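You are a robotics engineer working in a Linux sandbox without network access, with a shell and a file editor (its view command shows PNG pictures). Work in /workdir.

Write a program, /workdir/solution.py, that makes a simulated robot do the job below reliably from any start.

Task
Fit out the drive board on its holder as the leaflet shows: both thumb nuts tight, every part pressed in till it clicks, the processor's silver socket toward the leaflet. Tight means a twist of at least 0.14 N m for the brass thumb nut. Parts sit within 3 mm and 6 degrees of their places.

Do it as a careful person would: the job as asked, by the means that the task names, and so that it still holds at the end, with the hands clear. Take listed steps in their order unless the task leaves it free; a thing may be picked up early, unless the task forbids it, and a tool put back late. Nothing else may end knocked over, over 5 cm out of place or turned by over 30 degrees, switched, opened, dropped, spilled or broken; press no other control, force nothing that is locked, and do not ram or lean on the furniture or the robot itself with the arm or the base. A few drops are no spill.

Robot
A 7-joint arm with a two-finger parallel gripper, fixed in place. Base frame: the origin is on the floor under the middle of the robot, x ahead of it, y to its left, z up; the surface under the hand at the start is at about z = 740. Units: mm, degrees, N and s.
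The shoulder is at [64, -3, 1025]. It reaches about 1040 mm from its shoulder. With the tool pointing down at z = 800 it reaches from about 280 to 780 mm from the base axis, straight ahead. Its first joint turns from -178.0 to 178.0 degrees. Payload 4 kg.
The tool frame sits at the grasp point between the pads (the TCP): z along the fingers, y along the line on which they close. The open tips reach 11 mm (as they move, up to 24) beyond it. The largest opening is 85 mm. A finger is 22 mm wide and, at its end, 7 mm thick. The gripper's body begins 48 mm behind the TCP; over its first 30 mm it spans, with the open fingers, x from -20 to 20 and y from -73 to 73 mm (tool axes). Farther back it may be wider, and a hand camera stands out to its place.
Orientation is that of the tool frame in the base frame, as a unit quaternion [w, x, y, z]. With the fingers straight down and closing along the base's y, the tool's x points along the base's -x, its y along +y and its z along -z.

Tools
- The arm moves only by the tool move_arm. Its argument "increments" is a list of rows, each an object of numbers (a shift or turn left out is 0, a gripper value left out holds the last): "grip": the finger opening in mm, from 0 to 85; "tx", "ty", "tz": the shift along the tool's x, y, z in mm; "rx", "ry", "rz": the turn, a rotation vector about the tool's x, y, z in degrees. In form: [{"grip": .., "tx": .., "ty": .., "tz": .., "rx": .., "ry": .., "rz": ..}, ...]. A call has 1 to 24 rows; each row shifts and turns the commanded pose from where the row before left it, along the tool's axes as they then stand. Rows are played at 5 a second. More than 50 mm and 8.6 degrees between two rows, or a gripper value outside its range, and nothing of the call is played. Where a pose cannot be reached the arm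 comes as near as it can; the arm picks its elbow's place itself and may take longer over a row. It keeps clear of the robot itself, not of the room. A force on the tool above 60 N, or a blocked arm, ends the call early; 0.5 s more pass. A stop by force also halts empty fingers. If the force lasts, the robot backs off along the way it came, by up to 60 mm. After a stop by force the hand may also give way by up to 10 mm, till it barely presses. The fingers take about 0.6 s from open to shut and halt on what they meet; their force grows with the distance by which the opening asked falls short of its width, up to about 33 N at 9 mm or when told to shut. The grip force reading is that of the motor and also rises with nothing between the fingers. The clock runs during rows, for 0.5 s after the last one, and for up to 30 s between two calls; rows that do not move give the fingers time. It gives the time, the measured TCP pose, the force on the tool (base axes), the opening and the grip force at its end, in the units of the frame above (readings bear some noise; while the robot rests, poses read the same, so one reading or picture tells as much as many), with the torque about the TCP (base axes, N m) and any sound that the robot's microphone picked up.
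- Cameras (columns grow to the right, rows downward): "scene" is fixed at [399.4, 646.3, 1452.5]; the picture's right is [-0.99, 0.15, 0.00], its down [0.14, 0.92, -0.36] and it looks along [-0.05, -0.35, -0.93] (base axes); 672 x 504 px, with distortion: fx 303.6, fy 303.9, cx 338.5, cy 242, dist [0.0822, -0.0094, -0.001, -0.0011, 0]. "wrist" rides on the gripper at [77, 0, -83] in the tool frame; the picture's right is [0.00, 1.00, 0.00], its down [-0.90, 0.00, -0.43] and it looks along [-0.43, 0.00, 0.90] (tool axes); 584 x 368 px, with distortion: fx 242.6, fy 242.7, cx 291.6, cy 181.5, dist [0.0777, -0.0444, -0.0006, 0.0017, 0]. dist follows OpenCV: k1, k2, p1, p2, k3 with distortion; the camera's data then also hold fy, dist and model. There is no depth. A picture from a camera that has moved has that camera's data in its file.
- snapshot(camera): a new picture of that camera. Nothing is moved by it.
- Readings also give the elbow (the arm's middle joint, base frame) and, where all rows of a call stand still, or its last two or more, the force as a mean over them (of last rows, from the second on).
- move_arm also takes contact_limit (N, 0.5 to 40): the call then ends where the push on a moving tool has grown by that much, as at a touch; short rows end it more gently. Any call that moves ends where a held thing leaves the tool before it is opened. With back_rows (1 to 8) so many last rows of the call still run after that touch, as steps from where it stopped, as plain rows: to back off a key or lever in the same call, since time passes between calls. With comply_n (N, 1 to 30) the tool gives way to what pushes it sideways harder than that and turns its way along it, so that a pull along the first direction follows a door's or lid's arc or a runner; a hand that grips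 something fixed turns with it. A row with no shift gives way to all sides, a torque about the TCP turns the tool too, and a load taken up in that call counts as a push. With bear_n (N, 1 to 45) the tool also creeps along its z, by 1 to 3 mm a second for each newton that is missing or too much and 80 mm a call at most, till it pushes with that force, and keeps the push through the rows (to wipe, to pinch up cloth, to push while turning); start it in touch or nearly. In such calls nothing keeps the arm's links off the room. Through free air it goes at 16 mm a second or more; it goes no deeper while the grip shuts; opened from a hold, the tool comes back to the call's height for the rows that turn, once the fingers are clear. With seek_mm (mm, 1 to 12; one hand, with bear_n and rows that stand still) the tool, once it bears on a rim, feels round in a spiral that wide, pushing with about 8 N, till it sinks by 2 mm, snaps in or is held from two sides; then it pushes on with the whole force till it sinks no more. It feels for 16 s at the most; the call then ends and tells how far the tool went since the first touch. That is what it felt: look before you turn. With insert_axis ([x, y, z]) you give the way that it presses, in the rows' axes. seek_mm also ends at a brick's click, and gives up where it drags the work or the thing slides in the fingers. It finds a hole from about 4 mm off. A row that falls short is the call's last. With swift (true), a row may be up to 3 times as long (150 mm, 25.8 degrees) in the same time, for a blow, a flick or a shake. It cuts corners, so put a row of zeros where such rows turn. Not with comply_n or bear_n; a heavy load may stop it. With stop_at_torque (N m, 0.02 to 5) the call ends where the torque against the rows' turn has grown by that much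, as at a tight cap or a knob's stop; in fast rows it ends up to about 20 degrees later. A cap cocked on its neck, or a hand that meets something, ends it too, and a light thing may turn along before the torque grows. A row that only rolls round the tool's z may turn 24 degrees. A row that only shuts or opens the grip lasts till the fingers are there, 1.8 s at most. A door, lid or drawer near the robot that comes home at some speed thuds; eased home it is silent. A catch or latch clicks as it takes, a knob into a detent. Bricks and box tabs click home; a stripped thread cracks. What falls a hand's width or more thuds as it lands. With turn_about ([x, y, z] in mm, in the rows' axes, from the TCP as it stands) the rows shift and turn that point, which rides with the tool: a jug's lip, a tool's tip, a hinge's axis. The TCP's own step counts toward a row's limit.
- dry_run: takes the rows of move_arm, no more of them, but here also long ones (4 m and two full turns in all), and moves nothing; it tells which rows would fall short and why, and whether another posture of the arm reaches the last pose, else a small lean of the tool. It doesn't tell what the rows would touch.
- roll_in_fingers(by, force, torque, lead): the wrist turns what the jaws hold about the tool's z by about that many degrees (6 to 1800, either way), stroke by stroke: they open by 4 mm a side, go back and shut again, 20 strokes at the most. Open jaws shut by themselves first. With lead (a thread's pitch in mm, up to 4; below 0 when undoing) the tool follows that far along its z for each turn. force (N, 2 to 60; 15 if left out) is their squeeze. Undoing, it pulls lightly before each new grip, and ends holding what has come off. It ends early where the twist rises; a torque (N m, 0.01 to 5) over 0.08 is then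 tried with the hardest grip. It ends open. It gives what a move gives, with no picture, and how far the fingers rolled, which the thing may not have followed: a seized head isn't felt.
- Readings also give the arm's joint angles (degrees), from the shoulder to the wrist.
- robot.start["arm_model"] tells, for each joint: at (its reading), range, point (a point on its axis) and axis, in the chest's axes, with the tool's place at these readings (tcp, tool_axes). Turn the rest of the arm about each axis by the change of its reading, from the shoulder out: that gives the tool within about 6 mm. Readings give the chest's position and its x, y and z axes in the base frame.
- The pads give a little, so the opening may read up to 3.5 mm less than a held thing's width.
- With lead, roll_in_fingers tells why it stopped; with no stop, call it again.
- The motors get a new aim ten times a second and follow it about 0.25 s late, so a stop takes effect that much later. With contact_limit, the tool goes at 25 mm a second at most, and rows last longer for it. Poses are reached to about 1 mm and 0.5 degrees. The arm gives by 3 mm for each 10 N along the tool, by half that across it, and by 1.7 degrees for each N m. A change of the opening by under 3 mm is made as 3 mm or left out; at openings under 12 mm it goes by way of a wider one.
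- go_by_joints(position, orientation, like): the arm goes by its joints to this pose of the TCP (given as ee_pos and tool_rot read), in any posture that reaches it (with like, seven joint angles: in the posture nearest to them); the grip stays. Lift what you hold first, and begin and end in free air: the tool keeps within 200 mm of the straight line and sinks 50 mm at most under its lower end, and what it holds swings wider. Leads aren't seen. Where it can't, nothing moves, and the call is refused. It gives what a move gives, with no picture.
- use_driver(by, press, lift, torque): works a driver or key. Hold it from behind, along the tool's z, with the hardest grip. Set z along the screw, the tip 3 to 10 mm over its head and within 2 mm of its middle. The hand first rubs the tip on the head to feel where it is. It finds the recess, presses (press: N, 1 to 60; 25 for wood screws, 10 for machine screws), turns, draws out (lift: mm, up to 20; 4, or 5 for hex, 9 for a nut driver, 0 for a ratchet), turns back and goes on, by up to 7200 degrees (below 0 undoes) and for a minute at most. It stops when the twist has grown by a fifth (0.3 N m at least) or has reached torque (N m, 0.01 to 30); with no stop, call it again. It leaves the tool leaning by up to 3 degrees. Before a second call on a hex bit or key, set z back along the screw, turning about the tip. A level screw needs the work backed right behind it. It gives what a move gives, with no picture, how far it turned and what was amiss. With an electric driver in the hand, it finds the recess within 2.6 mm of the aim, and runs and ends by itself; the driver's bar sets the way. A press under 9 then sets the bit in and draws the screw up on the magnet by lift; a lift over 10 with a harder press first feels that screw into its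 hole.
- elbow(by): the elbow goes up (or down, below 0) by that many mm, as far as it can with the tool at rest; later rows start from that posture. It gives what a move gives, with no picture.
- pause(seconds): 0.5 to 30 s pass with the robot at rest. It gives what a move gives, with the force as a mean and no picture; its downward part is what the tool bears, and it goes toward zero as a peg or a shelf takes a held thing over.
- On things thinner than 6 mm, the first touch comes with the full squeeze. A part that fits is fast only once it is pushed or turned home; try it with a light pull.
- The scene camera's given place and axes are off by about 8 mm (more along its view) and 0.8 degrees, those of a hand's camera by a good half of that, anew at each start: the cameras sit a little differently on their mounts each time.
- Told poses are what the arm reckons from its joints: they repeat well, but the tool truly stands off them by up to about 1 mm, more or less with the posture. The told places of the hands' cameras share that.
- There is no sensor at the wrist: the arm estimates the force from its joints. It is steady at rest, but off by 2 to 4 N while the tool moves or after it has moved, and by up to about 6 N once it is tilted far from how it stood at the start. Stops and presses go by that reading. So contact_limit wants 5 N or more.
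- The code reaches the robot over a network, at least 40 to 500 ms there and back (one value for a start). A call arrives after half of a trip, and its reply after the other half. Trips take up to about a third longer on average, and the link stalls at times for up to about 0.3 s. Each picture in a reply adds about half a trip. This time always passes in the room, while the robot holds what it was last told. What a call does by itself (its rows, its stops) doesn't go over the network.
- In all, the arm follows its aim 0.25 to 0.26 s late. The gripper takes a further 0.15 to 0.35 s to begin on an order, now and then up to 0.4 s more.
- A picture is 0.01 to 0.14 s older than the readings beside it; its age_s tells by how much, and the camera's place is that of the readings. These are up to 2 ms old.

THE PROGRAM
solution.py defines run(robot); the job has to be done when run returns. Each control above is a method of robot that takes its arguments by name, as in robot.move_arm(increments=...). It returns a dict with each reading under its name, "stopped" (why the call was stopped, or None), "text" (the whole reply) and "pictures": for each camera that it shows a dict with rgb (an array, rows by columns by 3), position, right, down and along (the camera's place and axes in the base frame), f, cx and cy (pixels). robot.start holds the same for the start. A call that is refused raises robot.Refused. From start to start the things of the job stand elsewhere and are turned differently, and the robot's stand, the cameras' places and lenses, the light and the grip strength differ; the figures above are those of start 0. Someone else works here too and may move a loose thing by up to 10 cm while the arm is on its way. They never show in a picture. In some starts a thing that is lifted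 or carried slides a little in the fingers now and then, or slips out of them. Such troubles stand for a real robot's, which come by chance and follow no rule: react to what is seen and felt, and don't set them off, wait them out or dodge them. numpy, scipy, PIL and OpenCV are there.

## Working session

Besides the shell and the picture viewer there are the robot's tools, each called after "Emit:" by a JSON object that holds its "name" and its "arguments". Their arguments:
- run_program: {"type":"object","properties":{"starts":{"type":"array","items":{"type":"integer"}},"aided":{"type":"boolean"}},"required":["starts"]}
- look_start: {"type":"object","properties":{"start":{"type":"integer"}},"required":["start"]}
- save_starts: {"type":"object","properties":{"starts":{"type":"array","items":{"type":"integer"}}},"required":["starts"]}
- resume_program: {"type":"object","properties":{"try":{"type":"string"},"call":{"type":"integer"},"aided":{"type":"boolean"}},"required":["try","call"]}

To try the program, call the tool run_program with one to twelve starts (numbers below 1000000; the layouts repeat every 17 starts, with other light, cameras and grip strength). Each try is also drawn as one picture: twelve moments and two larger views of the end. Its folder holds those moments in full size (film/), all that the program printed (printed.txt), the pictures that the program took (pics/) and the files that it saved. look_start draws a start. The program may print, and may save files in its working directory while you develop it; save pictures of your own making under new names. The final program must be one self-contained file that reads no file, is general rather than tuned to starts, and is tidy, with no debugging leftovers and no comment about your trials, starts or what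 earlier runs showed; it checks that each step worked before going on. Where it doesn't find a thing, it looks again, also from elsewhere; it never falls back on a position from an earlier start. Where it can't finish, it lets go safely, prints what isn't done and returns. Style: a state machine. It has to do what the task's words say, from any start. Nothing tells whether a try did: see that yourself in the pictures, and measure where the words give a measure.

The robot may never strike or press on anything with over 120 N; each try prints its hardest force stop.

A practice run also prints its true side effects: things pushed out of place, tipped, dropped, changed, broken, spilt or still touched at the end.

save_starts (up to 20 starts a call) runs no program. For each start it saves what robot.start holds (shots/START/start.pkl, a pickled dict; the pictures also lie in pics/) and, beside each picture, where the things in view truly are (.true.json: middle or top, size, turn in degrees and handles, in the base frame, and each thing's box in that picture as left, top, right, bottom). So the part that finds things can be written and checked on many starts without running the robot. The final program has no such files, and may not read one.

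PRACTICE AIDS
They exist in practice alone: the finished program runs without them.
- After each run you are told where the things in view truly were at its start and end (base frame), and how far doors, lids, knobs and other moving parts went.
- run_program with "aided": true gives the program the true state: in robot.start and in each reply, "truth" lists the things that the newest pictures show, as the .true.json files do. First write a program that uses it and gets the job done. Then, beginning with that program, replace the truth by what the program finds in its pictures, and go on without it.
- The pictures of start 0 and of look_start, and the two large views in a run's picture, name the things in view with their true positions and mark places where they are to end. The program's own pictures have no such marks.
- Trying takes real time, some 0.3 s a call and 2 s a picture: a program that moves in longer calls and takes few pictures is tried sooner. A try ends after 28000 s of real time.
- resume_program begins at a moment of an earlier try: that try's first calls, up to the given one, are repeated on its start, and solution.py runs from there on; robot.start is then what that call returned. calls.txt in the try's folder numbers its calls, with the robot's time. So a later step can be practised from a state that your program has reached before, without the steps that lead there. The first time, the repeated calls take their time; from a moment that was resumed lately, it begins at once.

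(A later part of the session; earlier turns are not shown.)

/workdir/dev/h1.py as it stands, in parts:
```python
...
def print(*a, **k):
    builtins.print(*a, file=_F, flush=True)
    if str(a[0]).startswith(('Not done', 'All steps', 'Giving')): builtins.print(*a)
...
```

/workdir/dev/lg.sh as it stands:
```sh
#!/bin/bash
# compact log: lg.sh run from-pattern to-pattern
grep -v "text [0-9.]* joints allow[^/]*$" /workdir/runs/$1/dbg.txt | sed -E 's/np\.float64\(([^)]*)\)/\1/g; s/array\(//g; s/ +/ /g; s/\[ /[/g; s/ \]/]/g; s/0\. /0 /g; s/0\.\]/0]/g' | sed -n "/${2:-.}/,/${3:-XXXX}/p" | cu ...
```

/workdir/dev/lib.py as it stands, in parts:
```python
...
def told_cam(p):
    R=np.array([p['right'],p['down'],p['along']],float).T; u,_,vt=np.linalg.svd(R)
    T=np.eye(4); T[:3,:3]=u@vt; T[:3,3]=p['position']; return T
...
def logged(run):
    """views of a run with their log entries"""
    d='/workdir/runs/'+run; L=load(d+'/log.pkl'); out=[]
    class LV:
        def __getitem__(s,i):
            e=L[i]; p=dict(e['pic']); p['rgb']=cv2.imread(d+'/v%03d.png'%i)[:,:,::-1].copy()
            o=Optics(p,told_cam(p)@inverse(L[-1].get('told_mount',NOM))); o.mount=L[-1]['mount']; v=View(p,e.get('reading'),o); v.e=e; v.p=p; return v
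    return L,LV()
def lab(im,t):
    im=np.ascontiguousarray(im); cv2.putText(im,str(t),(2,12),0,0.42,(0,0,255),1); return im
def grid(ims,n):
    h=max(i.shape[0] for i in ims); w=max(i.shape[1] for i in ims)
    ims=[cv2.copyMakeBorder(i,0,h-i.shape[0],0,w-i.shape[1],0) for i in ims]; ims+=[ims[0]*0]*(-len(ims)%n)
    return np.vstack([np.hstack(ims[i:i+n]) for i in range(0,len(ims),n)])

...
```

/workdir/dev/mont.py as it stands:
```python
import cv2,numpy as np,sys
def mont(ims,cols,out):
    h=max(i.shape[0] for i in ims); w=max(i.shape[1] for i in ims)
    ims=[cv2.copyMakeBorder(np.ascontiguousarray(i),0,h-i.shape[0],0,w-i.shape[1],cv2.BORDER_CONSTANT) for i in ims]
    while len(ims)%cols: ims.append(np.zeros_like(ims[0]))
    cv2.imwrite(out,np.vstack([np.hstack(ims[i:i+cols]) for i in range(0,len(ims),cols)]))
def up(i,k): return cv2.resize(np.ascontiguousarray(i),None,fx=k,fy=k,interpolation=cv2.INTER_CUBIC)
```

```bash
cd /workdir/dev; cat src/66_recognise.py src/60_ground.py
```

```text
# ---------------------------------------------------------------------------
# Recognising a part on the table
# ---------------------------------------------------------------------------

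FLAT = np.eye(6)[[0, 1, 5]]
Match = namedtuple("Match", "flaw kind pose")


def on_end(pose):
    return abs(pose[2, 2]) > 0.99


def freedom_on_table(kind, pose):
    return FLAT[:2] if kind.is_round and on_end(pose) else FLAT


def surroundings(sight, shape, spot, radius, fine):
    cube = np.array(list(itertools.product((-radius, radius), (-radius, radius), (0, 20))))
    return Patch(sight, shape, shift(spot), 3, fine, cube)


def polish(views, bodies, kind, pose):
    """Fits a part that rests on the table to the views."""
    patches = [Patch(view.sight(bodies), kind.shape, pose, 11) for view in views]
    patches = [patch for patch in patches if patch.usable]
    return refine(patches, pose, freedom_on_table(kind, pose), (4, 3, 2.5, 2, 1.5, 1.5))[0] if patches else pose


def judge(views, bodies, spot, entries):
    """Matches for (kind, pose) entries, the best first.

    The flaw is the share of the thing's colours left unexplained, plus the share of its detail outside the outline."""
    flaws, away = np.zeros(len(entries)), shift(spot + 2000 * X)
    for view in views:
        patches = [surroundings(view.sight(bodies), kind.shape, spot, 27, 3) for kind, _ in entries]
        first = patches[0]
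        if not first.usable:
            return []
        first.compare(away, 0)
        covered = first.window.cut(view.silhouette([(kind.shape, pose) for kind, pose in entries]))
        busy = first.window.cut(view.busy) & first.open
        background = fill_in(first.image, first.open & ~grown(busy, 1.5), 2.5)
        _, labels = cv2.connectedComponents((covered | busy).astype(np.uint8))
        region = grown(np.isin(labels, labels[covered]), 2.5) & grown(covered, 10)
        grey = first.image.mean(2)
        detail = abs(cv2.GaussianBlur(grey, (0, 0), 0.7) - cv2.GaussianBlur(grey, (0, 0), 1.8))
        detail = np.clip(detail - 0.012, 0, 0.03) * (region & ~grown(~first.open, 2))

        def misfit(patch, pose):
            patch.background = background
            patch.compare(pose)
            return np.log1p(patch.errors[region.ravel()]).sum()

        bare = misfit(first, away) + 1
        for index, (patch, (_, pose)) in enumerate(zip(patches, entries)):
            flaws[index] += misfit(patch, pose) / bare
            flaws[index] += detail[~grown(patch.cover > 0.3, 3)].sum() / (detail.sum() + 0.1)
    return [Match(flaws[index] / len(views), *entries[index]) for index in np.argsort(flaws, kind="stable")]


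def likely_poses(view, bodies, kind, spot, rests, count):
    """The poses of a part of that kind, lying near the spot on one of these sides, that suit the picture best."""
    sight = view.sight(bodies)
    soft = sight._replace(image=cv2.GaussianBlur(sight.image, (0, 0), 1.4), blur=np.hypot(sight.blur, 1.4))
    patch = surroundings(soft, kind.shape, spot, norm(kind.shape.high - kind.shape.low) / 2 + 3, 2)
    if not patch.usable:
        return []
    patch.background = fill_in(patch.window.cut(sight.image), ~grown(patch.window.cut(view.busy), 2), 4)
    found = []
    for rest in rests:
        span = 360 if not on_end(rest) else 1 if kind.is_round else 360 // kind.turns
        trials = []
        for yaw in range(0, span, 30):
            pose = shift(spot) @ turn(Z, yaw) @ rest
            pose, _ = refine([patch], pose, freedom_on_table(kind, pose), (None,) * 4)
            trials.append((patch.compare(pose), pose))
        distinct = []
        for _, pose in sorted(trials, key=lambda trial: trial[0]):
            if len(distinct) < count and all(norm(difference(pose, other)[3:]) > 25 for other in distinct):
                distinct.append(pose)
        found += [(kind, polish([view], bodies, kind, pose)) for pose in distinct]
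    return found


def recognise(view, bodies, spot, kind, rivals, expected=None, handled=False):
    """Matches for what lies at a spot, the best first: a part of that kind on any side, or a rival on its usual side.

    A part that has not been handled yet is unlikely to lie on another side."""
    entries = (likely_poses(view, bodies, kind, spot, kind.rests[:2], 3)
               + likely_poses(view, bodies, kind, spot, kind.rests[2:], 1)
               + [entry for rival in rivals for entry in likely_poses(view, bodies, rival, spot, rival.rests[:1], 1)])
    if expected is not None:
        entries.append((kind, polish([view], bodies, kind, expected)))
    matches = judge([view], bodies, spot, entries) if entries else []
    return sorted(matches, key=lambda match: match.flaw * (1 if lies_as_usual(match) else 1.15 if handled else 1.6))


def lies_as_usual(match):
    return match.kind.slant(match.pose) < 5 or match.kind.same_side(match.pose, match.kind.rests[0])


def fingers_at(opening):
    tip = tip_reach(opening)
    return Shape([box("finger", 2 * PAD, (side * opening / 2, side * (opening / 2 + 6.5)), (tip - 37.5, tip))
                  for side in (-1, 1)])


def held_pose(view, shape, hold, opening):
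    """Fits a held part's pose in the tool's frame, for a slide and a tilt between the pads."""
    fingers = [(fingers_at(opening), np.eye(4))]
    sight = Sight(1.7 * view.image, view.lens, inverse(view.optics.mount), view.optics.blur, fingers)
    patch = Patch(sight, shape, hold, 16)
    return refine([patch], hold, np.eye(6)[[0, 1, 4]], (8, 6, 5, 4, 3, 2, 1.5, 1.5), (2, 30, 0.5))[0]


def turn_of_pins(view, hold, opening):
    """The turn of a held buzzer about its axis, from the dark lines of its pins, and how well these match (up to 1)."""
    optics, yaws = view.optics, np.arange(0, 180, 2)
    eye = inverse(optics.mount)
    pose = eye @ held_pose(view, BUZZER, hold, opening)
    window = Window(optics.lens, optics.lens.project(carry(pose, BUZZER.corners)), 6, optics.blur)

    def cover(bodies, materials):
        names = [name for shape, _ in bodies for name in shape.materials]
        return window.coverage(bodies, *drawing_order(bodies))[..., 1:] @ np.isin(names, materials).astype(np.float32)

    pins = [cover([(THIN_PINNED_BUZZER, pose @ turn(Z, yaw))], ["steel"]) for yaw in yaws]
    solid = cover([(BUZZER, pose), (fingers_at(opening), eye)], ["black", "gold", "finger"])
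    free = (~grown(solid > 0.5, 1.5)).astype(np.float32)
    zone = grown(np.max(pins, axis=0) > 0.05, 1) & (free > 0)

    def lines(image):
        level = cv2.GaussianBlur(image * free, (0, 1), 2.5) / (cv2.GaussianBlur(free, (0, 1), 2.5) + 1e-6)
        return unit((image - level)[zone])

    def slid(image, across, along):
        return cv2.warpAffine(image, np.float32([[1, 0, across], [0, 1, along]]), image.shape[::-1],
                              flags=cv2.INTER_CUBIC, borderMode=cv2.BORDER_REPLICATE)

    dark = -window.cut(view.image).mean(2)
    templates = np.array([lines(drawn) for drawn in pins])
    matches = np.max([templates @ lines(slid(dark, across, along)) - 0.05 * across ** 2
                      for across in np.linspace(-1, 1, 9) for along in np.linspace(-1, 1, 5)], axis=0)
    return yaws[matches.argmax()], matches.max()


# ---------------------------------------------------------------------------
# The table, on a millimetre grid
# ---------------------------------------------------------------------------

TABLE, PART_HEIGHT, BULK_HEIGHT = 740.0, 23, 150
# From the holder's middle: how far behind it the leaflet's stand rises, and how far right the next workplace begins.
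LEAFLET_DISTANCE, NEIGHBOUR_DISTANCE = 228, 305


def on_table(point):
    return np.array([*point[:2], TABLE])


class Ground:
    """A mosaic of the table, where it is not bare, and how high things stand on it."""

    CORNER, SIZE, LEVEL = np.array([100.0, -500.0]), (1000, 1400), TABLE + 7

    def __init__(self):
        self.colours = np.ones(self.SIZE + (3,), np.float32)
        self.clutter = np.ones(self.SIZE, bool)
        self.sharpness = np.zeros(self.SIZE, np.float32)
        self.former_light = np.zeros(self.SIZE, np.float32)

    def cells(self, points):
        return np.clip(np.round(points[..., :2] - self.CORNER), 0, np.subtract(self.SIZE, 1)).astype(int)

    def spot(self, row, column):
        return on_table(self.CORNER + (row, column))

    def footprint(self, shape, pose):
        """The cells under each solid of a body, as outlines for OpenCV, with the solid's top."""
        for corners in np.split(carry(pose, shape.corners), shape.first[1:]):
            yield cv2.convexHull(self.cells(corners)[:, ::-1].astype(np.int32)), corners[len(corners) // 2:, 2].mean()

    def wipe(self, shape, pose, margin):
        """Takes a known body out of the clutter."""
        mask = np.zeros(self.SIZE, np.uint8)
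        for outline, _ in self.footprint(shape, pose):
            cv2.fillConvexPoly(mask, outline, 1)
        self.clutter &= ~grown(mask > 0, margin)

    def add(self, view, bodies=()):
        """Enters a picture, apart from what the known bodies cover in it."""
        usable = ~grown(view.silhouette(bodies), 2)
        usable[FREE_ROWS:] = False
        rows, columns = [np.arange(2, size, 5) + corner for size, corner in zip(self.SIZE, self.CORNER)]
        grid = np.dstack(np.broadcast_arrays(rows[:, None], columns, self.LEVEL))
        distance = np.linalg.norm(grid - view.camera[:3, 3], axis=2)
        coarse = np.dstack([view.pixels(grid), (view.camera[2, 3] - self.LEVEL) / distance, distance])
        fine = cv2.resize(coarse.astype(np.float32), self.SIZE[::-1], interpolation=cv2.INTER_LINEAR)
        pixels, steepness = np.ascontiguousarray(fine[..., :2]), fine[..., 2]
        sharpness = steepness ** 3 / fine[..., 3]
        seen, busy = [cv2.remap(mask.astype(np.float32), pixels, None, cv2.INTER_LINEAR) > share
                      for mask, share in ((usable, 0.9), (view.busy, 0.5))]
        seen &= steepness > 0.62
        overhead = steepness > 0.87
        self.clutter[seen] = (busy & (self.clutter | overhead))[seen]
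        better = seen & (overhead | (sharpness > self.sharpness))
        self.colours[better] = cv2.remap(view.ratio, pixels, None, cv2.INTER_LINEAR)[better]
        self.sharpness[better] = sharpness[better]

    def remember(self):
        """Notes how light the bare table is, so that what falls on it later stands out."""
        self.former_light = np.minimum(self.colours.mean(2), 1) * ~grown(self.clutter, 8)

    def solid(self):
        """The clutter without its specks and hairlines."""
        return opened(self.clutter, 3) > 0

    def leaflet_end(self, holder):
        """How far along the holder the leaflet's stand begins, going by the leftmost print at its foot."""
        along, behind = self.coordinates(holder)
        foot = (abs(behind - LEAFLET_DISTANCE - 22) < 22) & (along > -280) & (self.sharpness > 0)
        return along[foot & self.solid()].min(initial=-100) - 25

    def bulky(self):
        """The clutter that is too large to be loose parts."""
        solid = opened(closed(self.clutter, 3), 5)
        _, labels, stats, _ = cv2.connectedComponentsWithStats(solid)
        return (stats[:, 4] > 1700)[labels] & (solid > 0)

    def candidates(self, colour, holder, centre, reach):
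        """Spots where something small lies; those that are new or of that colour, and near the centre, come first."""
        new = np.clip((self.former_light - self.colours.mean(2) - 0.03) / 0.1, 0, 1)
        weight = new + (0.1 + likeness(self.colours, colour)) * (self.clutter & (self.sharpness > 0))
        score = cv2.GaussianBlur(weight, (0, 0), 6) - 1.5 * cv2.blur(weight, (61, 61))
        along, behind = self.coordinates(holder)
        zone = (np.hypot(along, behind) < 520) & ((behind < LEAFLET_DISTANCE) | (along < self.leaflet_end(holder) + 40))
        from_robot = np.hypot(*self.coordinates(np.eye(4)))
        zone &= from_robot > 240
        peaks = np.argwhere((score > 0.02) & (score >= cv2.dilate(score, np.ones((29, 29)))) & zone)
        foreign = (along > NEIGHBOUR_DISTANCE) | (behind > LEAFLET_DISTANCE) | (from_robot < 280)
        foreign |= grown(self.bulky(), 12)

        def promise(cell):
            return score[cell] * (0.1 if foreign[cell] else 1) / (1 + (apart(self.spot(*cell), centre) / reach) ** 6)

        return [self.spot(*cell) for cell in sorted(map(tuple, peaks), key=promise, reverse=True)]

    def middle(self, spot, colour, radius):
        """The middle of the thing at or near a spot; None where the table is bare. A white one may show in pieces."""
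        low, gap = np.maximum(self.cells(spot) - 40, 0), 13 if colour == "white" else 3
        near = np.s_[low[0]:low[0] + 81, low[1]:low[1] + 81]
        _, labels, stats, _ = cv2.connectedComponentsWithStats(opened(closed(self.clutter[near], gap), 3))
        cells, centre = np.argwhere((labels > 0) & (stats[:, 4] > 50)[labels]), self.cells(spot) - low
        distances = np.linalg.norm(cells - centre, axis=1)
        if not (distances < 20).any():
            return None
        centre = cells[distances.argmin()]
        cells = np.argwhere(labels == labels[tuple(centre)])
        weights = 1 + 0.5 * likeness(self.colours[near], colour)[tuple(cells.T)]
        for _ in range(10):
            centre = np.average(cells, 0, weights * (np.linalg.norm(cells - centre, axis=1) < radius) + 1e-9)
        return self.spot(*(low + centre))

    def hints(self, spot, colour):
        """Whether some of a material's colour shows at a spot."""
        row, column = np.maximum(self.cells(spot) - 10, 0)
        return likeness(self.colours[row:row + 21, column:column + 21], colour).mean() > 0.04

    def heights(self, bodies, holder, slack=0):
        """How high things may stand over each cell. With slack, unknown things are taken to be that much slimmer."""
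        solid = self.solid()
        heights = TABLE + np.where(self.bulky(), BULK_HEIGHT, PART_HEIGHT * solid).astype(np.float32)
        heights = cv2.erode(heights, np.ones((2 * slack + 1,) * 2))
        tops = [entry for shape, pose in bodies for entry in self.footprint(shape, pose)]
        known = np.zeros_like(heights)
        for outline, top in sorted(tops, key=lambda entry: entry[1]):
            cv2.fillConvexPoly(known, outline, top)
        if holder is not None:
            along, behind = self.coordinates(holder)
            slope = np.clip(2.1 * (behind - LEAFLET_DISTANCE) + 15, 0, 290)
            leaflet = slope * ((behind > LEAFLET_DISTANCE) & (along > self.leaflet_end(holder)))
            neighbours = BULK_HEIGHT * (grown(solid, 10 - slack) & (along > NEIGHBOUR_DISTANCE))
            known = np.maximum(known, TABLE + np.maximum(leaflet, neighbours))
        return np.maximum(heights, known).astype(np.float32)

    def coordinates(self, frame):
        """Each cell's x and y in a level frame."""
        rows, columns = np.ogrid[:self.SIZE[0], :self.SIZE[1]]
        x, y = np.float32(rows + self.CORNER[0] - frame[0, 3]), np.float32(columns + self.CORNER[1] - frame[1, 3])
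        return [x * np.float32(frame[0, axis]) + y * np.float32(frame[1, axis]) for axis in (0, 1)]

    def plates(self, mask, size):
        """Poses of the rectangles of about that size in a mask of the grid, the best match first."""
        mask = opened(closed(mask[::2, ::2], 3, cv2.MORPH_ELLIPSE), 3, cv2.MORPH_ELLIPSE)
        solid = np.zeros_like(mask)
        cv2.drawContours(solid, cv2.findContours(mask, cv2.RETR_EXTERNAL, cv2.CHAIN_APPROX_SIMPLE)[0], -1, 1, -1)
        solid, found = opened(solid, 29, cv2.MORPH_ELLIPSE), []
        for contour in cv2.findContours(solid, cv2.RETR_EXTERNAL, cv2.CHAIN_APPROX_NONE)[0]:
            corners = 2 * cv2.boxPoints(cv2.minAreaRect(contour))[:, ::-1]
            long, short = sorted([corners[1] - corners[0], corners[2] - corners[1]], key=norm, reverse=True)
            mismatch = np.abs(np.array([norm(long), norm(short)]) / size - 1).max()
            if mismatch < 0.2:
                found.append((mismatch, shift(self.spot(*corners.mean(0))) @ turn(Z, bearing(long))))
        return [pose for _, pose in sorted(found, key=lambda entry: entry[0])]

    def holders(self):
        return self.plates((self.colours.mean(2) < 0.6) & (colourfulness(self.colours) < 0.15), HOLDER_SIZE)

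    def boards(self):
        return self.plates(greenness(self.colours) > 0.05, BOARD_SIZE)


def likeness(image, material):
    """From 0 to 1, how well each pixel goes with a material's hue. Glare and shade change little of that."""
    light = image.mean(2)
    if material in ("black", "white"):
        return np.clip((0.75 - light) / 0.2, 0, 1) * np.clip((0.35 - colourfulness(image)) / 0.2, 0, 1)
    hue = np.float32(MATERIALS[material][0])
    tint, wanted = image - light[..., None], hue - hue.mean()
    strength = np.linalg.norm(tint, axis=2) + 1e-6
    agreement = tint @ wanted / (strength * norm(wanted))
    return np.exp((agreement - 1) / 0.03) * np.clip(strength / (0.5 * norm(wanted)), 0, 1) ** 2


def greenness(image):
    return image[..., 1] - (image[..., 0] + image[..., 2]) / 2
```

```bash
cd /workdir/dev; cat > t50.py <<'E'
from lib import *
L,V=logged('062_start212')
for i,e in enumerate(L):
    if i>=58:
        T=[(t['centre'],t['tilt'],t['yaw']) for t in (e['truth'] or []) if 'red motor' in t['name']]
        c=told_cam(e['pic']); p=c[:3,3]+c[:3,2]*(740-c[2,3])/c[2,2]
        print(i,e['name'],round(e['t']),p[:2].round(),T)
ims=[lab(cv2.imread('/workdir/runs/062_start212/v%03d.png'%i),i) for i in (91,120,67,68)]
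cv2.imwrite('/tmp/a.png',grid(ims,2))
E
OMP_NUM_THREADS=1 python3 t50.py
```

```text
58 look_over_board 845 [491. 185.] [([537.0, -191.0, 747.0], 103, 22.0)]
59 look_over_board 848 [487.  90.] [([537.0, -191.0, 747.0], 103, 22.0)]
60 look_over_board 852 [490.  -4.] [([537.0, -191.0, 747.0], 103, 22.0)]
61 examine 856 [ 518. -146.] [([537.0, -191.0, 747.0], 103, 22.0)]
62 plan 863 [392. -84.] [([537.0, -191.0, 747.0], 103, 22.0)]
63 pick 871 [ 547. -232.] [([537.0, -191.0, 747.0], 103, 22.0)]
64 check_board 894 [491. 185.] [([773.0, -71.0, 751.0], 180, -12.0)]
65 check_board 898 [488.  91.] [([773.0, -71.0, 751.0], 180, -12.0)]
66 check_board 904 [490.  -4.] [([773.0, -71.0, 751.0], 180, -12.0)]
67 examine 920 [ 551. -117.] [([773.0, -71.0, 751.0], 180, -12.0)]
68 leads 924 [ 445. -117.] [([773.0, -71.0, 751.0], 180, -12.0)]
69 leads 931 [ 541. -282.] [([773.0, -71.0, 751.0], 180, -12.0)]
70 examine 936 [583. -14.] [([773.0, -71.0, 751.0], 180, -12.0)]
71 examine 938 [538. -13.] [([773.0, -71.0, 751.0], 180, -12.0)]
72 examine 941 [491. -12.] [([773.0, -71.0, 751.0], 180, -12.0)]
73 examine 947 [469. -28.] [([773.0, -71.0, 751.0], 180, -12.0)]
74 examine 951 [ 487. -112.] [([773.0, -71.0, 751.0], 180, -12.0)]
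75 examine 959 [460. -60.] [([773.0, -71.0, 751.0], 180, -12.0)]
76 examine 962 [457. -11.] [([773.0, -71.0, 751.0], 180, -12.0)]
77 examine 966 [531. -76.] [([773.0, -71.0, 751.0], 180, -12.0)]
78 look_over_table 978 [323. 380.] [([773.0, -71.0, 751.0], 180, -12.0)]
79 look_over_table 982 [492. 171.] [([773.0, -71.0, 751.0], 180, -12.0)]
80 look_over_table 986 [ 513. -100.] [([773.0, -71.0, 751.0], 180, -12.0)]
81 look_over_table 991 [ 732. -122.] [([773.0, -71.0, 751.0], 180, -12.0)]
82 look_over_table 994 [721. 172.] [([773.0, -71.0, 751.0], 180, -12.0)]
83 look_over_table 998 [585. 436.] [([773.0, -71.0, 751.0], 180, -12.0)]
84 look_over_table 1002 [384. 601.] [([773.0, -71.0, 751.0], 180, -12.0)]
85 look_over_table 1007 [221. 183.] [([773.0, -71.0, 751.0], 180, -12.0)]
86 look_over_table 1012 [302. -26.] [([773.0, -71.0, 751.0], 180, -12.0)]
87 examine 1017 [583. -14.] [([773.0, -71.0, 751.0], 180, -12.0)]
88 examine 1019 [536. -14.] [([773.0, -71.0, 751.0], 180, -12.0)]
89 examine 1021 [489. -13.] [([773.0, -71.0, 751.0], 180, -12.0)]
90 examine 1025 [721.  26.] [([773.0, -71.0, 751.0], 180, -12.0)]
91 examine 1028 [722. -67.] [([773.0, -71.0, 751.0], 180, -12.0)]
92 examine 1032 [723. 142.] [([773.0, -71.0, 751.0], 180, -12.0)]
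93 examine 1034 [728. 127.] [([773.0, -71.0, 751.0], 180, -12.0)]
94 examine 1037 [720.  73.] [([773.0, -71.0, 751.0], 180, -12.0)]
95 examine 1039 [689. -39.] [([773.0, -71.0, 751.0], 180, -12.0)]
96 examine 1042 [655.  -7.] [([773.0, -71.0, 751.0], 180, -12.0)]
97 examine 1045 [610.  -9.] [([773.0, -71.0, 751.0], 180, -12.0)]
98 examine 1048 [565. -15.] [([773.0, -71.0, 751.0], 180, -12.0)]
99 examine 1050 [520. -12.] [([773.0, -71.0, 751.0], 180, -12.0)]
100 examine 1056 [483.  20.] [([773.0, -71.0, 751.0], 180, -12.0)]
101 look_over_table 1061 [ 379. -152.] [([773.0, -71.0, 751.0], 180, -12.0)]
102 look_over_table 1064 [412.  26.] [([773.0, -71.0, 751.0], 180, -12.0)]
103 look_over_table 1067 [351. 198.] [([773.0, -71.0, 751.0], 180, -12.0)]
104 look_over_table 1071 [185. 328.] [([773.0, -71.0, 751.0], 180, -12.0)]
105 look_over_table 1074 [241. 543.] [([773.0, -71.0, 751.0], 180, -12.0)]
106 look_over_table 1078 [446. 424.] [([773.0, -71.0, 751.0], 180, -12.0)]
107 look_over_table 1082 [578. 249.] [([773.0, -71.0, 751.0], 180, -12.0)]
108 look_over_table 1085 [634.  27.] [([773.0, -71.0, 751.0], 180, -12.0)]
109 look_over_table 1089 [ 590. -218.] [([773.0, -71.0, 751.0], 180, -12.0)]
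110 look_over_table 1092 [824. -71.] [([773.0, -71.0, 751.0], 180, -12.0)]
111 look_over_table 1096 [791. 232.] [([773.0, -71.0, 751.0], 180, -12.0)]
112 look_over_table 1099 [651. 488.] [([773.0, -71.0, 751.0], 180, -12.0)]
113 examine 1104 [660.  -6.] [([773.0, -71.0, 751.0], 180, -12.0)]
114 examine 1107 [616.  -8.] [([773.0, -71.0, 751.0], 180, -12.0)]
115 examine 1110 [573. -13.] [([773.0, -71.0, 751.0], 180, -12.0)]
116 examine 1112 [529. -13.] [([773.0, -71.0, 751.0], 180, -12.0)]
117 examine 1114 [480. -12.] [([773.0, -71.0, 751.0], 180, -12.0)]
118 examine 1118 [625.   8.] [([773.0, -71.0, 751.0], 180, -12.0)]
119 examine 1121 [723.  71.] [([773.0, -71.0, 751.0], 180, -12.0)]
120 examine 1126 [722. -69.] [([773.0, -71.0, 751.0], 180, -12.0)]
121 examine 1130 [723.  28.] [([773.0, -71.0, 751.0], 180, -12.0)]
122 examine 1132 [721. -14.] [([773.0, -71.0, 751.0], 180, -12.0)]
123 examine 1136 [693. -20.] [([773.0, -71.0, 751.0], 180, -12.0)]
124 examine 1142 [461. -28.] [([773.0, -71.0, 751.0], 180, -12.0)]
125 examine 1146 [462.  26.] [([773.0, -71.0, 751.0], 180, -12.0)]
126 examine 1149 [459.  85.] [([773.0, -71.0, 751.0], 180, -12.0)]
127 examine 1152 [460.  70.] [([773.0, -71.0, 751.0], 180, -12.0)]
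128 examine 1157 [500.  -7.] [([773.0, -71.0, 751.0], 180, -12.0)]
129 examine 1162 [458. 130.] [([773.0, -71.0, 751.0], 180, -12.0)]
130 examine 1164 [455. 155.] [([773.0, -71.0, 751.0], 180, -12.0)]
131 examine 1169 [457. 148.] [([773.0, -71.0, 751.0], 180, -12.0)]
132 examine 1174 [412. 164.] [([773.0, -71.0, 751.0], 180, -12.0)]
```

View /tmp/a.png

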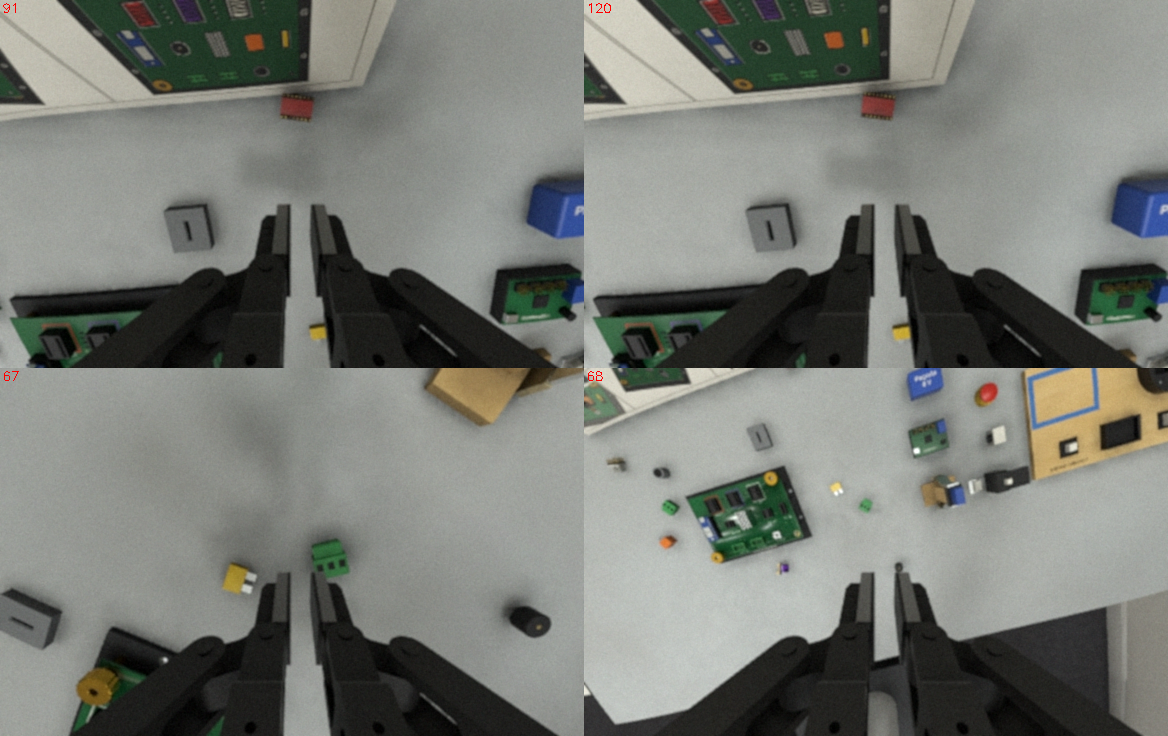

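```bash
cd /workdir/dev; for s in 204 205 206 207 208 209 210 211 213 214 215; do echo "== $s $(tail -1 ../runs/062_start$s/dbg.txt) picks $(grep -c '] plan' ../runs/062_start$s/dbg.txt)"; W=150 ./lg.sh 062_start$s | grep "Interrupted\|stray\|POSTURE\|short\|thud\|retriev\|refit None"; done
```

```text
== 204 end t 2287.0 cpu 133 picks 26
 POSTURE 192.1 [456.69 198.54 862.73] [82. 33.3 54.5 134.1 51.3 -6.4 -91.7] [42. 25. 0 133. 102. 23. -140]
 POSTURE 548.9 [457. 198.36 862.85] [80.6 32.4 52.7 134.1 43.7 -5.7 -84.] [42. 25. 0 133. 102. 23. -140]
 POSTURE 834.0 [456.39 197.48 863.64] [80.8 32.4 53.2 134.4 44.6 -6.2 -84.5] [42. 24. 0 133. 103. 23. -140]
 POSTURE 919.9 [457.33 198.63 862.49] [78.6 31.4 49.8 134. 29.4 -4.7 -69.1] [42. 25. 0 133. 103. 23. -140]
 POSTURE 1042.0 [456.37 198.57 862.27] [81.2 32.9 53.8 134.3 48.4 -6.7 -88.] [42. 25. 0 133. 103. 23. -140]
 POSTURE 1171.9 [457.59 198.58 863.65] [87.2 37.9 64.3 134.1 73.5 -13.5 -114.3] [42. 25. 0 133. 102. 23. -139.]
 v85 refit None flaw 1.03
 v87 refit None flaw 1.04
Interrupted: the white driver has slid in the fingers
 POSTURE 1427.7 [457. 198.01 862.73] [77.9 30.8 48.9 133.9 24. -4.3 -63.4] [42. 25. 0 133. 102. 23. -139.]
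 POSTURE 1598.0 [457.23 199.57 862.73] [83.2 34.2 56.9 133.7 64.9 -7.9 -105.4] [42. 25. 0 133. 101. 23. -138.]
 POSTURE 1747.1 [455.62 198.37 863.58] [78.7 31. 49.3 134. 21.2 -4.1 -61.] [42. 25. 0 133. 101. 23. -139.]
 POSTURE 1839.9 [456.4 198.3 863.31] [77.3 30.4 47.3 133.8 3.3 -3.5 -42.9] [42. 25. 0 133. 101. 23. -138.]
 POSTURE 1961.7 [456.99 198.73 863.01] [87.5 38.3 64.9 134. 75.4 -14.1 -116.4] [42. 25. 0 133. 101. 23. -139.]
 POSTURE 2114.0 [457.46 199.51 862.59] [77.8 31. 48.4 133.8 18.7 -4.2 -58.6] [42. 25. 0 133. 102. 23. -140]
== 205 end t 2074.9 cpu 135 picks 28
Interrupted: the fingers did not close on the red driver
 v58 stray (1.09, [7.63, -1.77, 13.05]), 'tilt', 166, 'err [55.13 -225.02 25.66] yaw -105.0 tilt 103') 8s
== 206 end t 2659.7 cpu 203 picks 37
 POSTURE 193.2 [502.65 195.32 875.37] [66.8 29.4 41.7 127.4 54.3 -0.5 -88.4] [36. 25. 0 126. 93. 20 -124.]
Interrupted: stopped in row 14: the held thing left the tool; the commanded pose is now the measured one
 v31 stray (0.54, [-109.43, -71.95, -12.64]), 'tilt', 7, 'err [-1.2 -0.33 0.24] yaw -172.0 tilt 0') 6s
Interrupted: the fingers did not close on the first thumb nut
 POSTURE 294.3 [502.37 195.92 875.1] [66.1 29.2 40.8 127.3 16.2 -0.3 -50.3] [36. 25. 0 126. 93. 19. -124.]
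 v37 stray (1.12, [9.41, -8.61, 14.41]), 'tilt', 49, 'err [105.17 -20.15 27.29] yaw -150.0 tilt 0') 6s
 POSTURE 621.2 [502.84 194.66 874.97] [66.6 29.4 41.3 127.3 40.2 -0.2 -74.7] [36. 25. 0 126. 92. 20 -124.]
Interrupted: stopped in row 21: the held thing left the tool; the commanded pose is now the measured one
 POSTURE 670.0 [504.31 194.63 874.56] [66.4 29.5 41.4 127.2 46.5 -0.6 -80.6] [36. 25. 0 126. 93. 20 -124.]
 v54 stray (0.51, [33.36, -17.52, 11.59]), 'tilt', 89, 'err [-1.79 1.16 1.02] yaw -126.0 tilt 90') 7s
 retrieval (13, 14.2, 'lean', 0, 'side', 0.0)
 retrieved
 POSTURE 1026.0 [502.79 193.81 875.57] [66.5 29.3 41.5 127.5 39.9 -0.6 -74.] [36. 25. 0 126. 93. 20 -124.]
 POSTURE 1261.8 [502.69 194.38 875.83] [68.2 29.9 44.1 127.8 66.2 -2.2 -100.3] [36. 25. 0 127. 94. 19. -125.]
 POSTURE 1401.0 [503.6 194.43 875.47] [66.3 29.3 41.3 127.3 46.2 -0.5 -80.2] [36. 25. 0 126. 93. 19. -124.]
Interrupted: stopped in row 5: the held thing left the tool; the commanded pose is now the measured one
 POSTURE 1532.5 [503.35 194.55 875.57] [66.4 29.3 41.4 127.4 49. -0.7 -82.8] [36. 25. 0 126. 93. 19. -124.]
 v113 stray (0.98, [-66.42, -2.7 , 7.89]), 'tilt', 10, 'err [114.25 -39.24 17.58] yaw 120.0 tilt 0') 9s
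 POSTURE 1613.0 [502.96 195.52 875.52] [67. 29.5 42. 127.6 38.8 -1. -72.9] [36. 25. 0 126. 94. 20 -125.]
 POSTURE 2013.3 [502.9 195.73 875.93] [66.9 29.4 41.6 127.4 15.6 -0.4 -50] [36. 25. 0 126. 93. 20 -124.]
Interrupted: stopped in row 17: the held thing left the tool; the commanded pose is now the measured one
 v162 stray (1.02, [8.74, -8.64, -4.98]), 'tilt', 159, 'err [38.4 165.02 9.89] yaw 122.0 tilt 90') 5s
Interrupted: stopped in row 9: the held thing left the tool; the commanded pose is now the measured one
 v175 stray (1.06, [37.44, 40.4 , 4.87]), 'tilt', 7, 'err [53.48 117.34 19.56] yaw 99.0 tilt 90') 6s
 POSTURE 2383.2 [503.01 195.04 873.8] [67.7 30.1 43. 127.7 47. -1.8 -81.3] [36. 25. 0 127. 95. 20 -126.]
 POSTURE 2532.9 [503.08 194.93 874.96] [66.3 29.4 41.1 127.4 20.3 -0.6 -54.7] [36. 25. 0 126. 93. 20 -125.]
== 207 end t 1915.5 cpu 128 picks 27
Interrupted: the fingers did not close on the first terminal block
 v125 stray (1.04, [11.77, -2.66, 13.95]), 'tilt', 19, 'err [146.43 208.82 27.82] yaw 54.0 tilt 90') 5s
== 208 end t 1837.8 cpu 113 picks 26
== 209 end t 2218.8 cpu 156 picks 30
Interrupted: the white driver has slid in the fingers
Interrupted: stopped in row 5: the held thing left the tool; the commanded pose is now the measured one
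 v107 stray (1.0, [-71.11, -10.37, -3.56]), 'tilt', 154, 'err [96.59 100.41 8.65] yaw -60.0 tilt 90') 6s
Interrupted: the knob has slid in the fingers
== 210 end t 2028.3 cpu 115 picks 25
 short 33.6 [-0.67 -0.48 -2.99 -0.07 -0.11 0.11] [606.69 459.29 988.42] [42.0, 57.1, 10.4, 25.5, -9.2, 88.9, 2.4] [40.06 57.47 0 24.64 0.08 89. -0.17]
 POSTURE 848.9 [413.79 97.5 960.5] [78.5 -4.2 48.4 139.8 60.2 22.4 -82.3] [29. -1. 0 139. 54. 20 -77.]
 POSTURE 1130.9 [413.87 96.89 960.29] [77.5 -4.2 47.5 140.3 62.1 22. -83.7] [29. -2. 0 139. 56. 19. -79.]
 POSTURE 1599.9 [412.87 97.01 960.76] [78.9 -4.4 48.6 140.1 61.1 22.7 -82.9] [29. -2. 0 139. 55. 20 -78.]
 POSTURE 1806.5 [413.64 96.35 960.35] [77.6 -4.2 47.9 140.2 61.2 22. -82.8] [29. -2. 0 139. 55. 19. -77.]
== 211 end t 2797.2 cpu 192 picks 33
 POSTURE 191.7 [410.14 97.27 957.34] [86.1 -5.1 54.9 140.8 63.5 23.3 -86.] [29. -1. 0 139. 56. 19. -80]
Interrupted: stopped in row 9: the held thing left the tool; the commanded pose is now the measured one
 v58 stray (0.98, [87.15, 43.26, 37.34]), 'tilt', 92, 'err [-1.42 51.94 50.02] yaw 137.0 tilt 103') 10s
Interrupted: stopped in row 19: the held thing left the tool; the commanded pose is now the measured one
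 v71 stray (1.04, [6.17, -9.33, 18.64]), 'tilt', 170, 'err [-39.99 291.93 28.35] yaw -140.0 tilt 105') 7s
Interrupted: stopped in row 11: the held thing left the tool; the commanded pose is now the measured one
 v87 stray (0.95, [87.79, 57.13, 37.86]), 'tilt', 86, 'err [-6.55 49.29 46.52] yaw -157.0 tilt 0') 9s
Interrupted: the white driver has slid in the fingers
 POSTURE 1780.7 [409.54 96.38 958.2] [92.3 -6.5 59.8 141. 65.7 25.3 -88.] [29. -2. 0 139. 57. 20 -80]
 POSTURE 2077.1 [409.48 96.85 957.39] [79.9 -4.5 49.1 141. 63.1 22.5 -85.9] [29. -2. 0 140 57. 19. -81.]
 POSTURE 2584.5 [472.75 96.97 870.84] [54.7 23.7 42.5 140.8 21.2 -13.5 -41.5] [22. 20 0 139. 135. 18. -155.]
== 213 end t 2182.8 cpu 124 picks 26
 POSTURE 197.4 [509.51 196.84 860.48] [68.5 33.9 45.3 127.2 52.2 -4.9 -88.1] [36. 28. 0 126. 101. 20 -133.]
 POSTURE 484.7 [510 195.95 860.97] [65.7 32.6 41.6 126.9 37.9 -3.2 -72.7] [36. 28. 0 126. 100 20 -131.]
 POSTURE 806.0 [509.44 195.84 860.7] [65.7 32.5 41.5 126.9 37.4 -3. -72.2] [36. 28. 0 126. 99. 20 -130]
 POSTURE 878.8 [509.49 197.33 861.09] [65.6 32.5 41.1 126.7 34. -2.8 -69.3] [36. 28. 0 126. 99. 20 -130]
 POSTURE 994.8 [509.42 195.72 861.67] [68.9 33.9 46.7 127.2 62.5 -6.1 -97.9] [35. 28. 0 126. 101. 19. -131.]
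 POSTURE 1145.8 [509.37 196.07 861.61] [68.7 33.8 46.3 127. 64.3 -5.8 -99.8] [36. 28. 0 126. 100 19. -131.]
 POSTURE 1289.6 [509.36 196.35 861.49] [67.7 33.3 44. 127.1 47.2 -4.2 -82.9] [36. 28. 0 126. 101. 20 -132.]
 POSTURE 1414.5 [508.89 196.63 861.58] [69.1 33.9 46. 127.2 55.9 -5.2 -91.7] [36. 28. 0 126. 100 20 -132.]
 POSTURE 1536.5 [509.3 197.21 861.87] [64.4 31.8 39.6 126.5 26.2 -1.9 -61.] [36. 28. 0 126. 97. 19. -129.]
Interrupted: stopped in row 1: the held thing left the tool; the commanded pose is now the measured one
 POSTURE 1587.4 [509.3 197.06 861.35] [64.6 32. 39.7 127. 15.6 -2.9 -50.8] [36. 28. 0 126. 100 20 -132.]
 v115 stray (1.0, [34.76, 40.25, 11.57]), 'tilt', 163, 'err [34.2 210.84 29.72] yaw 175.0 tilt 90') 5s
Interrupted: stopped in row 2: the held thing left the tool; the commanded pose is now the measured one
 POSTURE 1645.8 [509.46 197.62 862.18] [64.7 31.9 39.6 126.5 11.9 -2. -47.4] [36. 28. 0 126. 98. 20 -130]
 v121 stray (1.01, [38.95, 38.68, 14.53]), 'tilt', 165, 'err [45.64 202.65 32.68] yaw 166.0 tilt 90') 4s
 POSTURE 1791.7 [509.47 196.47 861.84] [64.4 31.9 39.3 126.9 5.7 -2.5 -40.3] [36. 28. 0 126. 99. 20 -130]
 POSTURE 1917.2 [509.35 195.95 861.29] [67.5 33.2 44.4 127. 56.5 -4.6 -91.7] [36. 28. 0 126. 100 20 -131.]
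 POSTURE 2031.3 [509.13 196.93 860.02] [65.3 32.4 40.4 126.6 26.1 -2.1 -61.6] [36. 28. 0 126. 98. 20 -130]
== 214 end t 2007.0 cpu 144 picks 29
 POSTURE 162.6 [505.14 145.37 860.72] [59.3 29.9 41.2 132.6 23.9 -8.9 -52.2] [29. 26. 0 131. 118. 18. -143.]
 POSTURE 430.7 [505.49 146.34 859.72] [64.7 32.6 49.3 132.7 46.6 -12.1 -75.6] [29. 26. 0 131. 119. 18. -144.]
 POSTURE 723.8 [505.68 145.86 860.02] [64. 32.2 48.5 132.8 45. -11.8 -74.2] [29. 26. 0 131. 119. 18. -144.]
 v46 refit None flaw 28.22
 POSTURE 888.5 [505.38 146.67 859.84] [72.2 38.2 62.2 132.9 65.9 -20.3 -96.5] [29. 26. 0 131. 119. 18. -144.]
 POSTURE 1028.4 [505.51 145.85 859.83] [65.1 32.9 50.4 132.8 49.3 -12.8 -78.4] [28. 26. 0 132. 119. 18. -144.]
 POSTURE 1133.2 [505.03 146.08 861.58] [74.4 40.5 67. 132.9 70.6 -24.1 -101.4] [28. 25. 0 131. 118. 18. -143.]
 POSTURE 1278.6 [505.54 146.82 860.52] [65.5 33. 50.8 132.7 50 -12.8 -79.5] [29. 26. 0 131. 118. 18. -144.]
 POSTURE 1398.5 [505.9 145.96 860.23] [70.2 36.4 58.8 132.8 62.3 -17.8 -92.3] [29. 26. 0 131. 119. 18. -144.]
 POSTURE 1524.2 [504.78 146.05 860.17] [59.9 30.1 42.2 132.6 28.9 -9.1 -57.3] [29. 26. 0 131. 118. 18. -143.]
Interrupted: the fingers did not close on the fuse
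 POSTURE 1569.7 [504.54 146.54 860.44] [58.5 29.5 39.7 132.6 18.3 -8.4 -46.9] [29. 26. 0 131. 117. 18. -143.]
 v122 stray (1.09, [6.9 , 6.18, 14.02]), 'tilt', 80, 'err [26.27 233.79 31.76] yaw 17.0 tilt 90') 3s
 POSTURE 1677.5 [506.74 146.14 860.28] [57.1 29.4 38.2 132.4 14. -8.7 -41.8] [29. 26. 0 131. 119. 18. -144.]
 POSTURE 1810.3 [505.73 146.02 860.29] [71. 37.3 60.7 132.8 65.4 -19.4 -95.1] [28. 26. 0 131. 119. 18. -143.]
 POSTURE 1952.0 [505.7 145.99 860.46] [58.7 29.8 40.7 132.5 24.8 -9. -53.1] [28. 26. 0 131. 119. 18. -144.]
== 215 end t 2208.2 cpu 120 picks 25
 POSTURE 492.1 [454.52 242.46 865.55] [81.2 32. 45.5 128.4 42.1 2.9 -87.1] [48. 26. 0 127. 87. 25. -129.]
 POSTURE 808.8 [454.31 241.63 865.25] [81.2 32. 45.9 128.7 41.9 2.2 -86.7] [48. 26. 0 128. 88. 25. -130]
 POSTURE 901.2 [454.6 242.33 864.69] [82.4 32.8 47.3 128.6 24.1 1.8 -69.6] [48. 27. 0 128. 89. 25. -131.]
 POSTURE 1086.5 [454.83 242.11 865.42] [82.4 32.7 47.5 128.6 16.3 1.8 -61.2] [48. 26. 0 128. 88. 25. -130]
 POSTURE 1246.8 [454.84 241.86 865.2] [81.5 32.3 46.2 128.6 41.7 2.1 -86.5] [48. 26. 0 128. 89. 25. -130]
 POSTURE 1435.4 [454.69 241.3 865.61] [81.8 32.4 46.7 128.8 33.9 1.9 -78.6] [48. 26. 0 128. 89. 25. -130]
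 POSTURE 1558.7 [455. 241.74 865.21] [81.5 32.4 46.1 128.5 40.8 2.5 -85.6] [48. 27. 0 127. 88. 25. -130]
 POSTURE 1694.8 [454.24 242.44 865.7] [82.8 32.8 47.7 128.5 18.5 2.2 -64.] [48. 26. 0 127. 87. 26. -130]
 POSTURE 1825.3 [454.11 242.46 865.39] [83.3 33.2 48.4 128.4 10.3 2.3 -55.8] [48. 27. 0 127. 87. 26. -130]
 POSTURE 2139.4 [454.2 242.07 865.15] [82.9 33. 48. 128.3 10.7 2.6 -56.1] [48. 27. 0 127. 87. 26. -129.]
```

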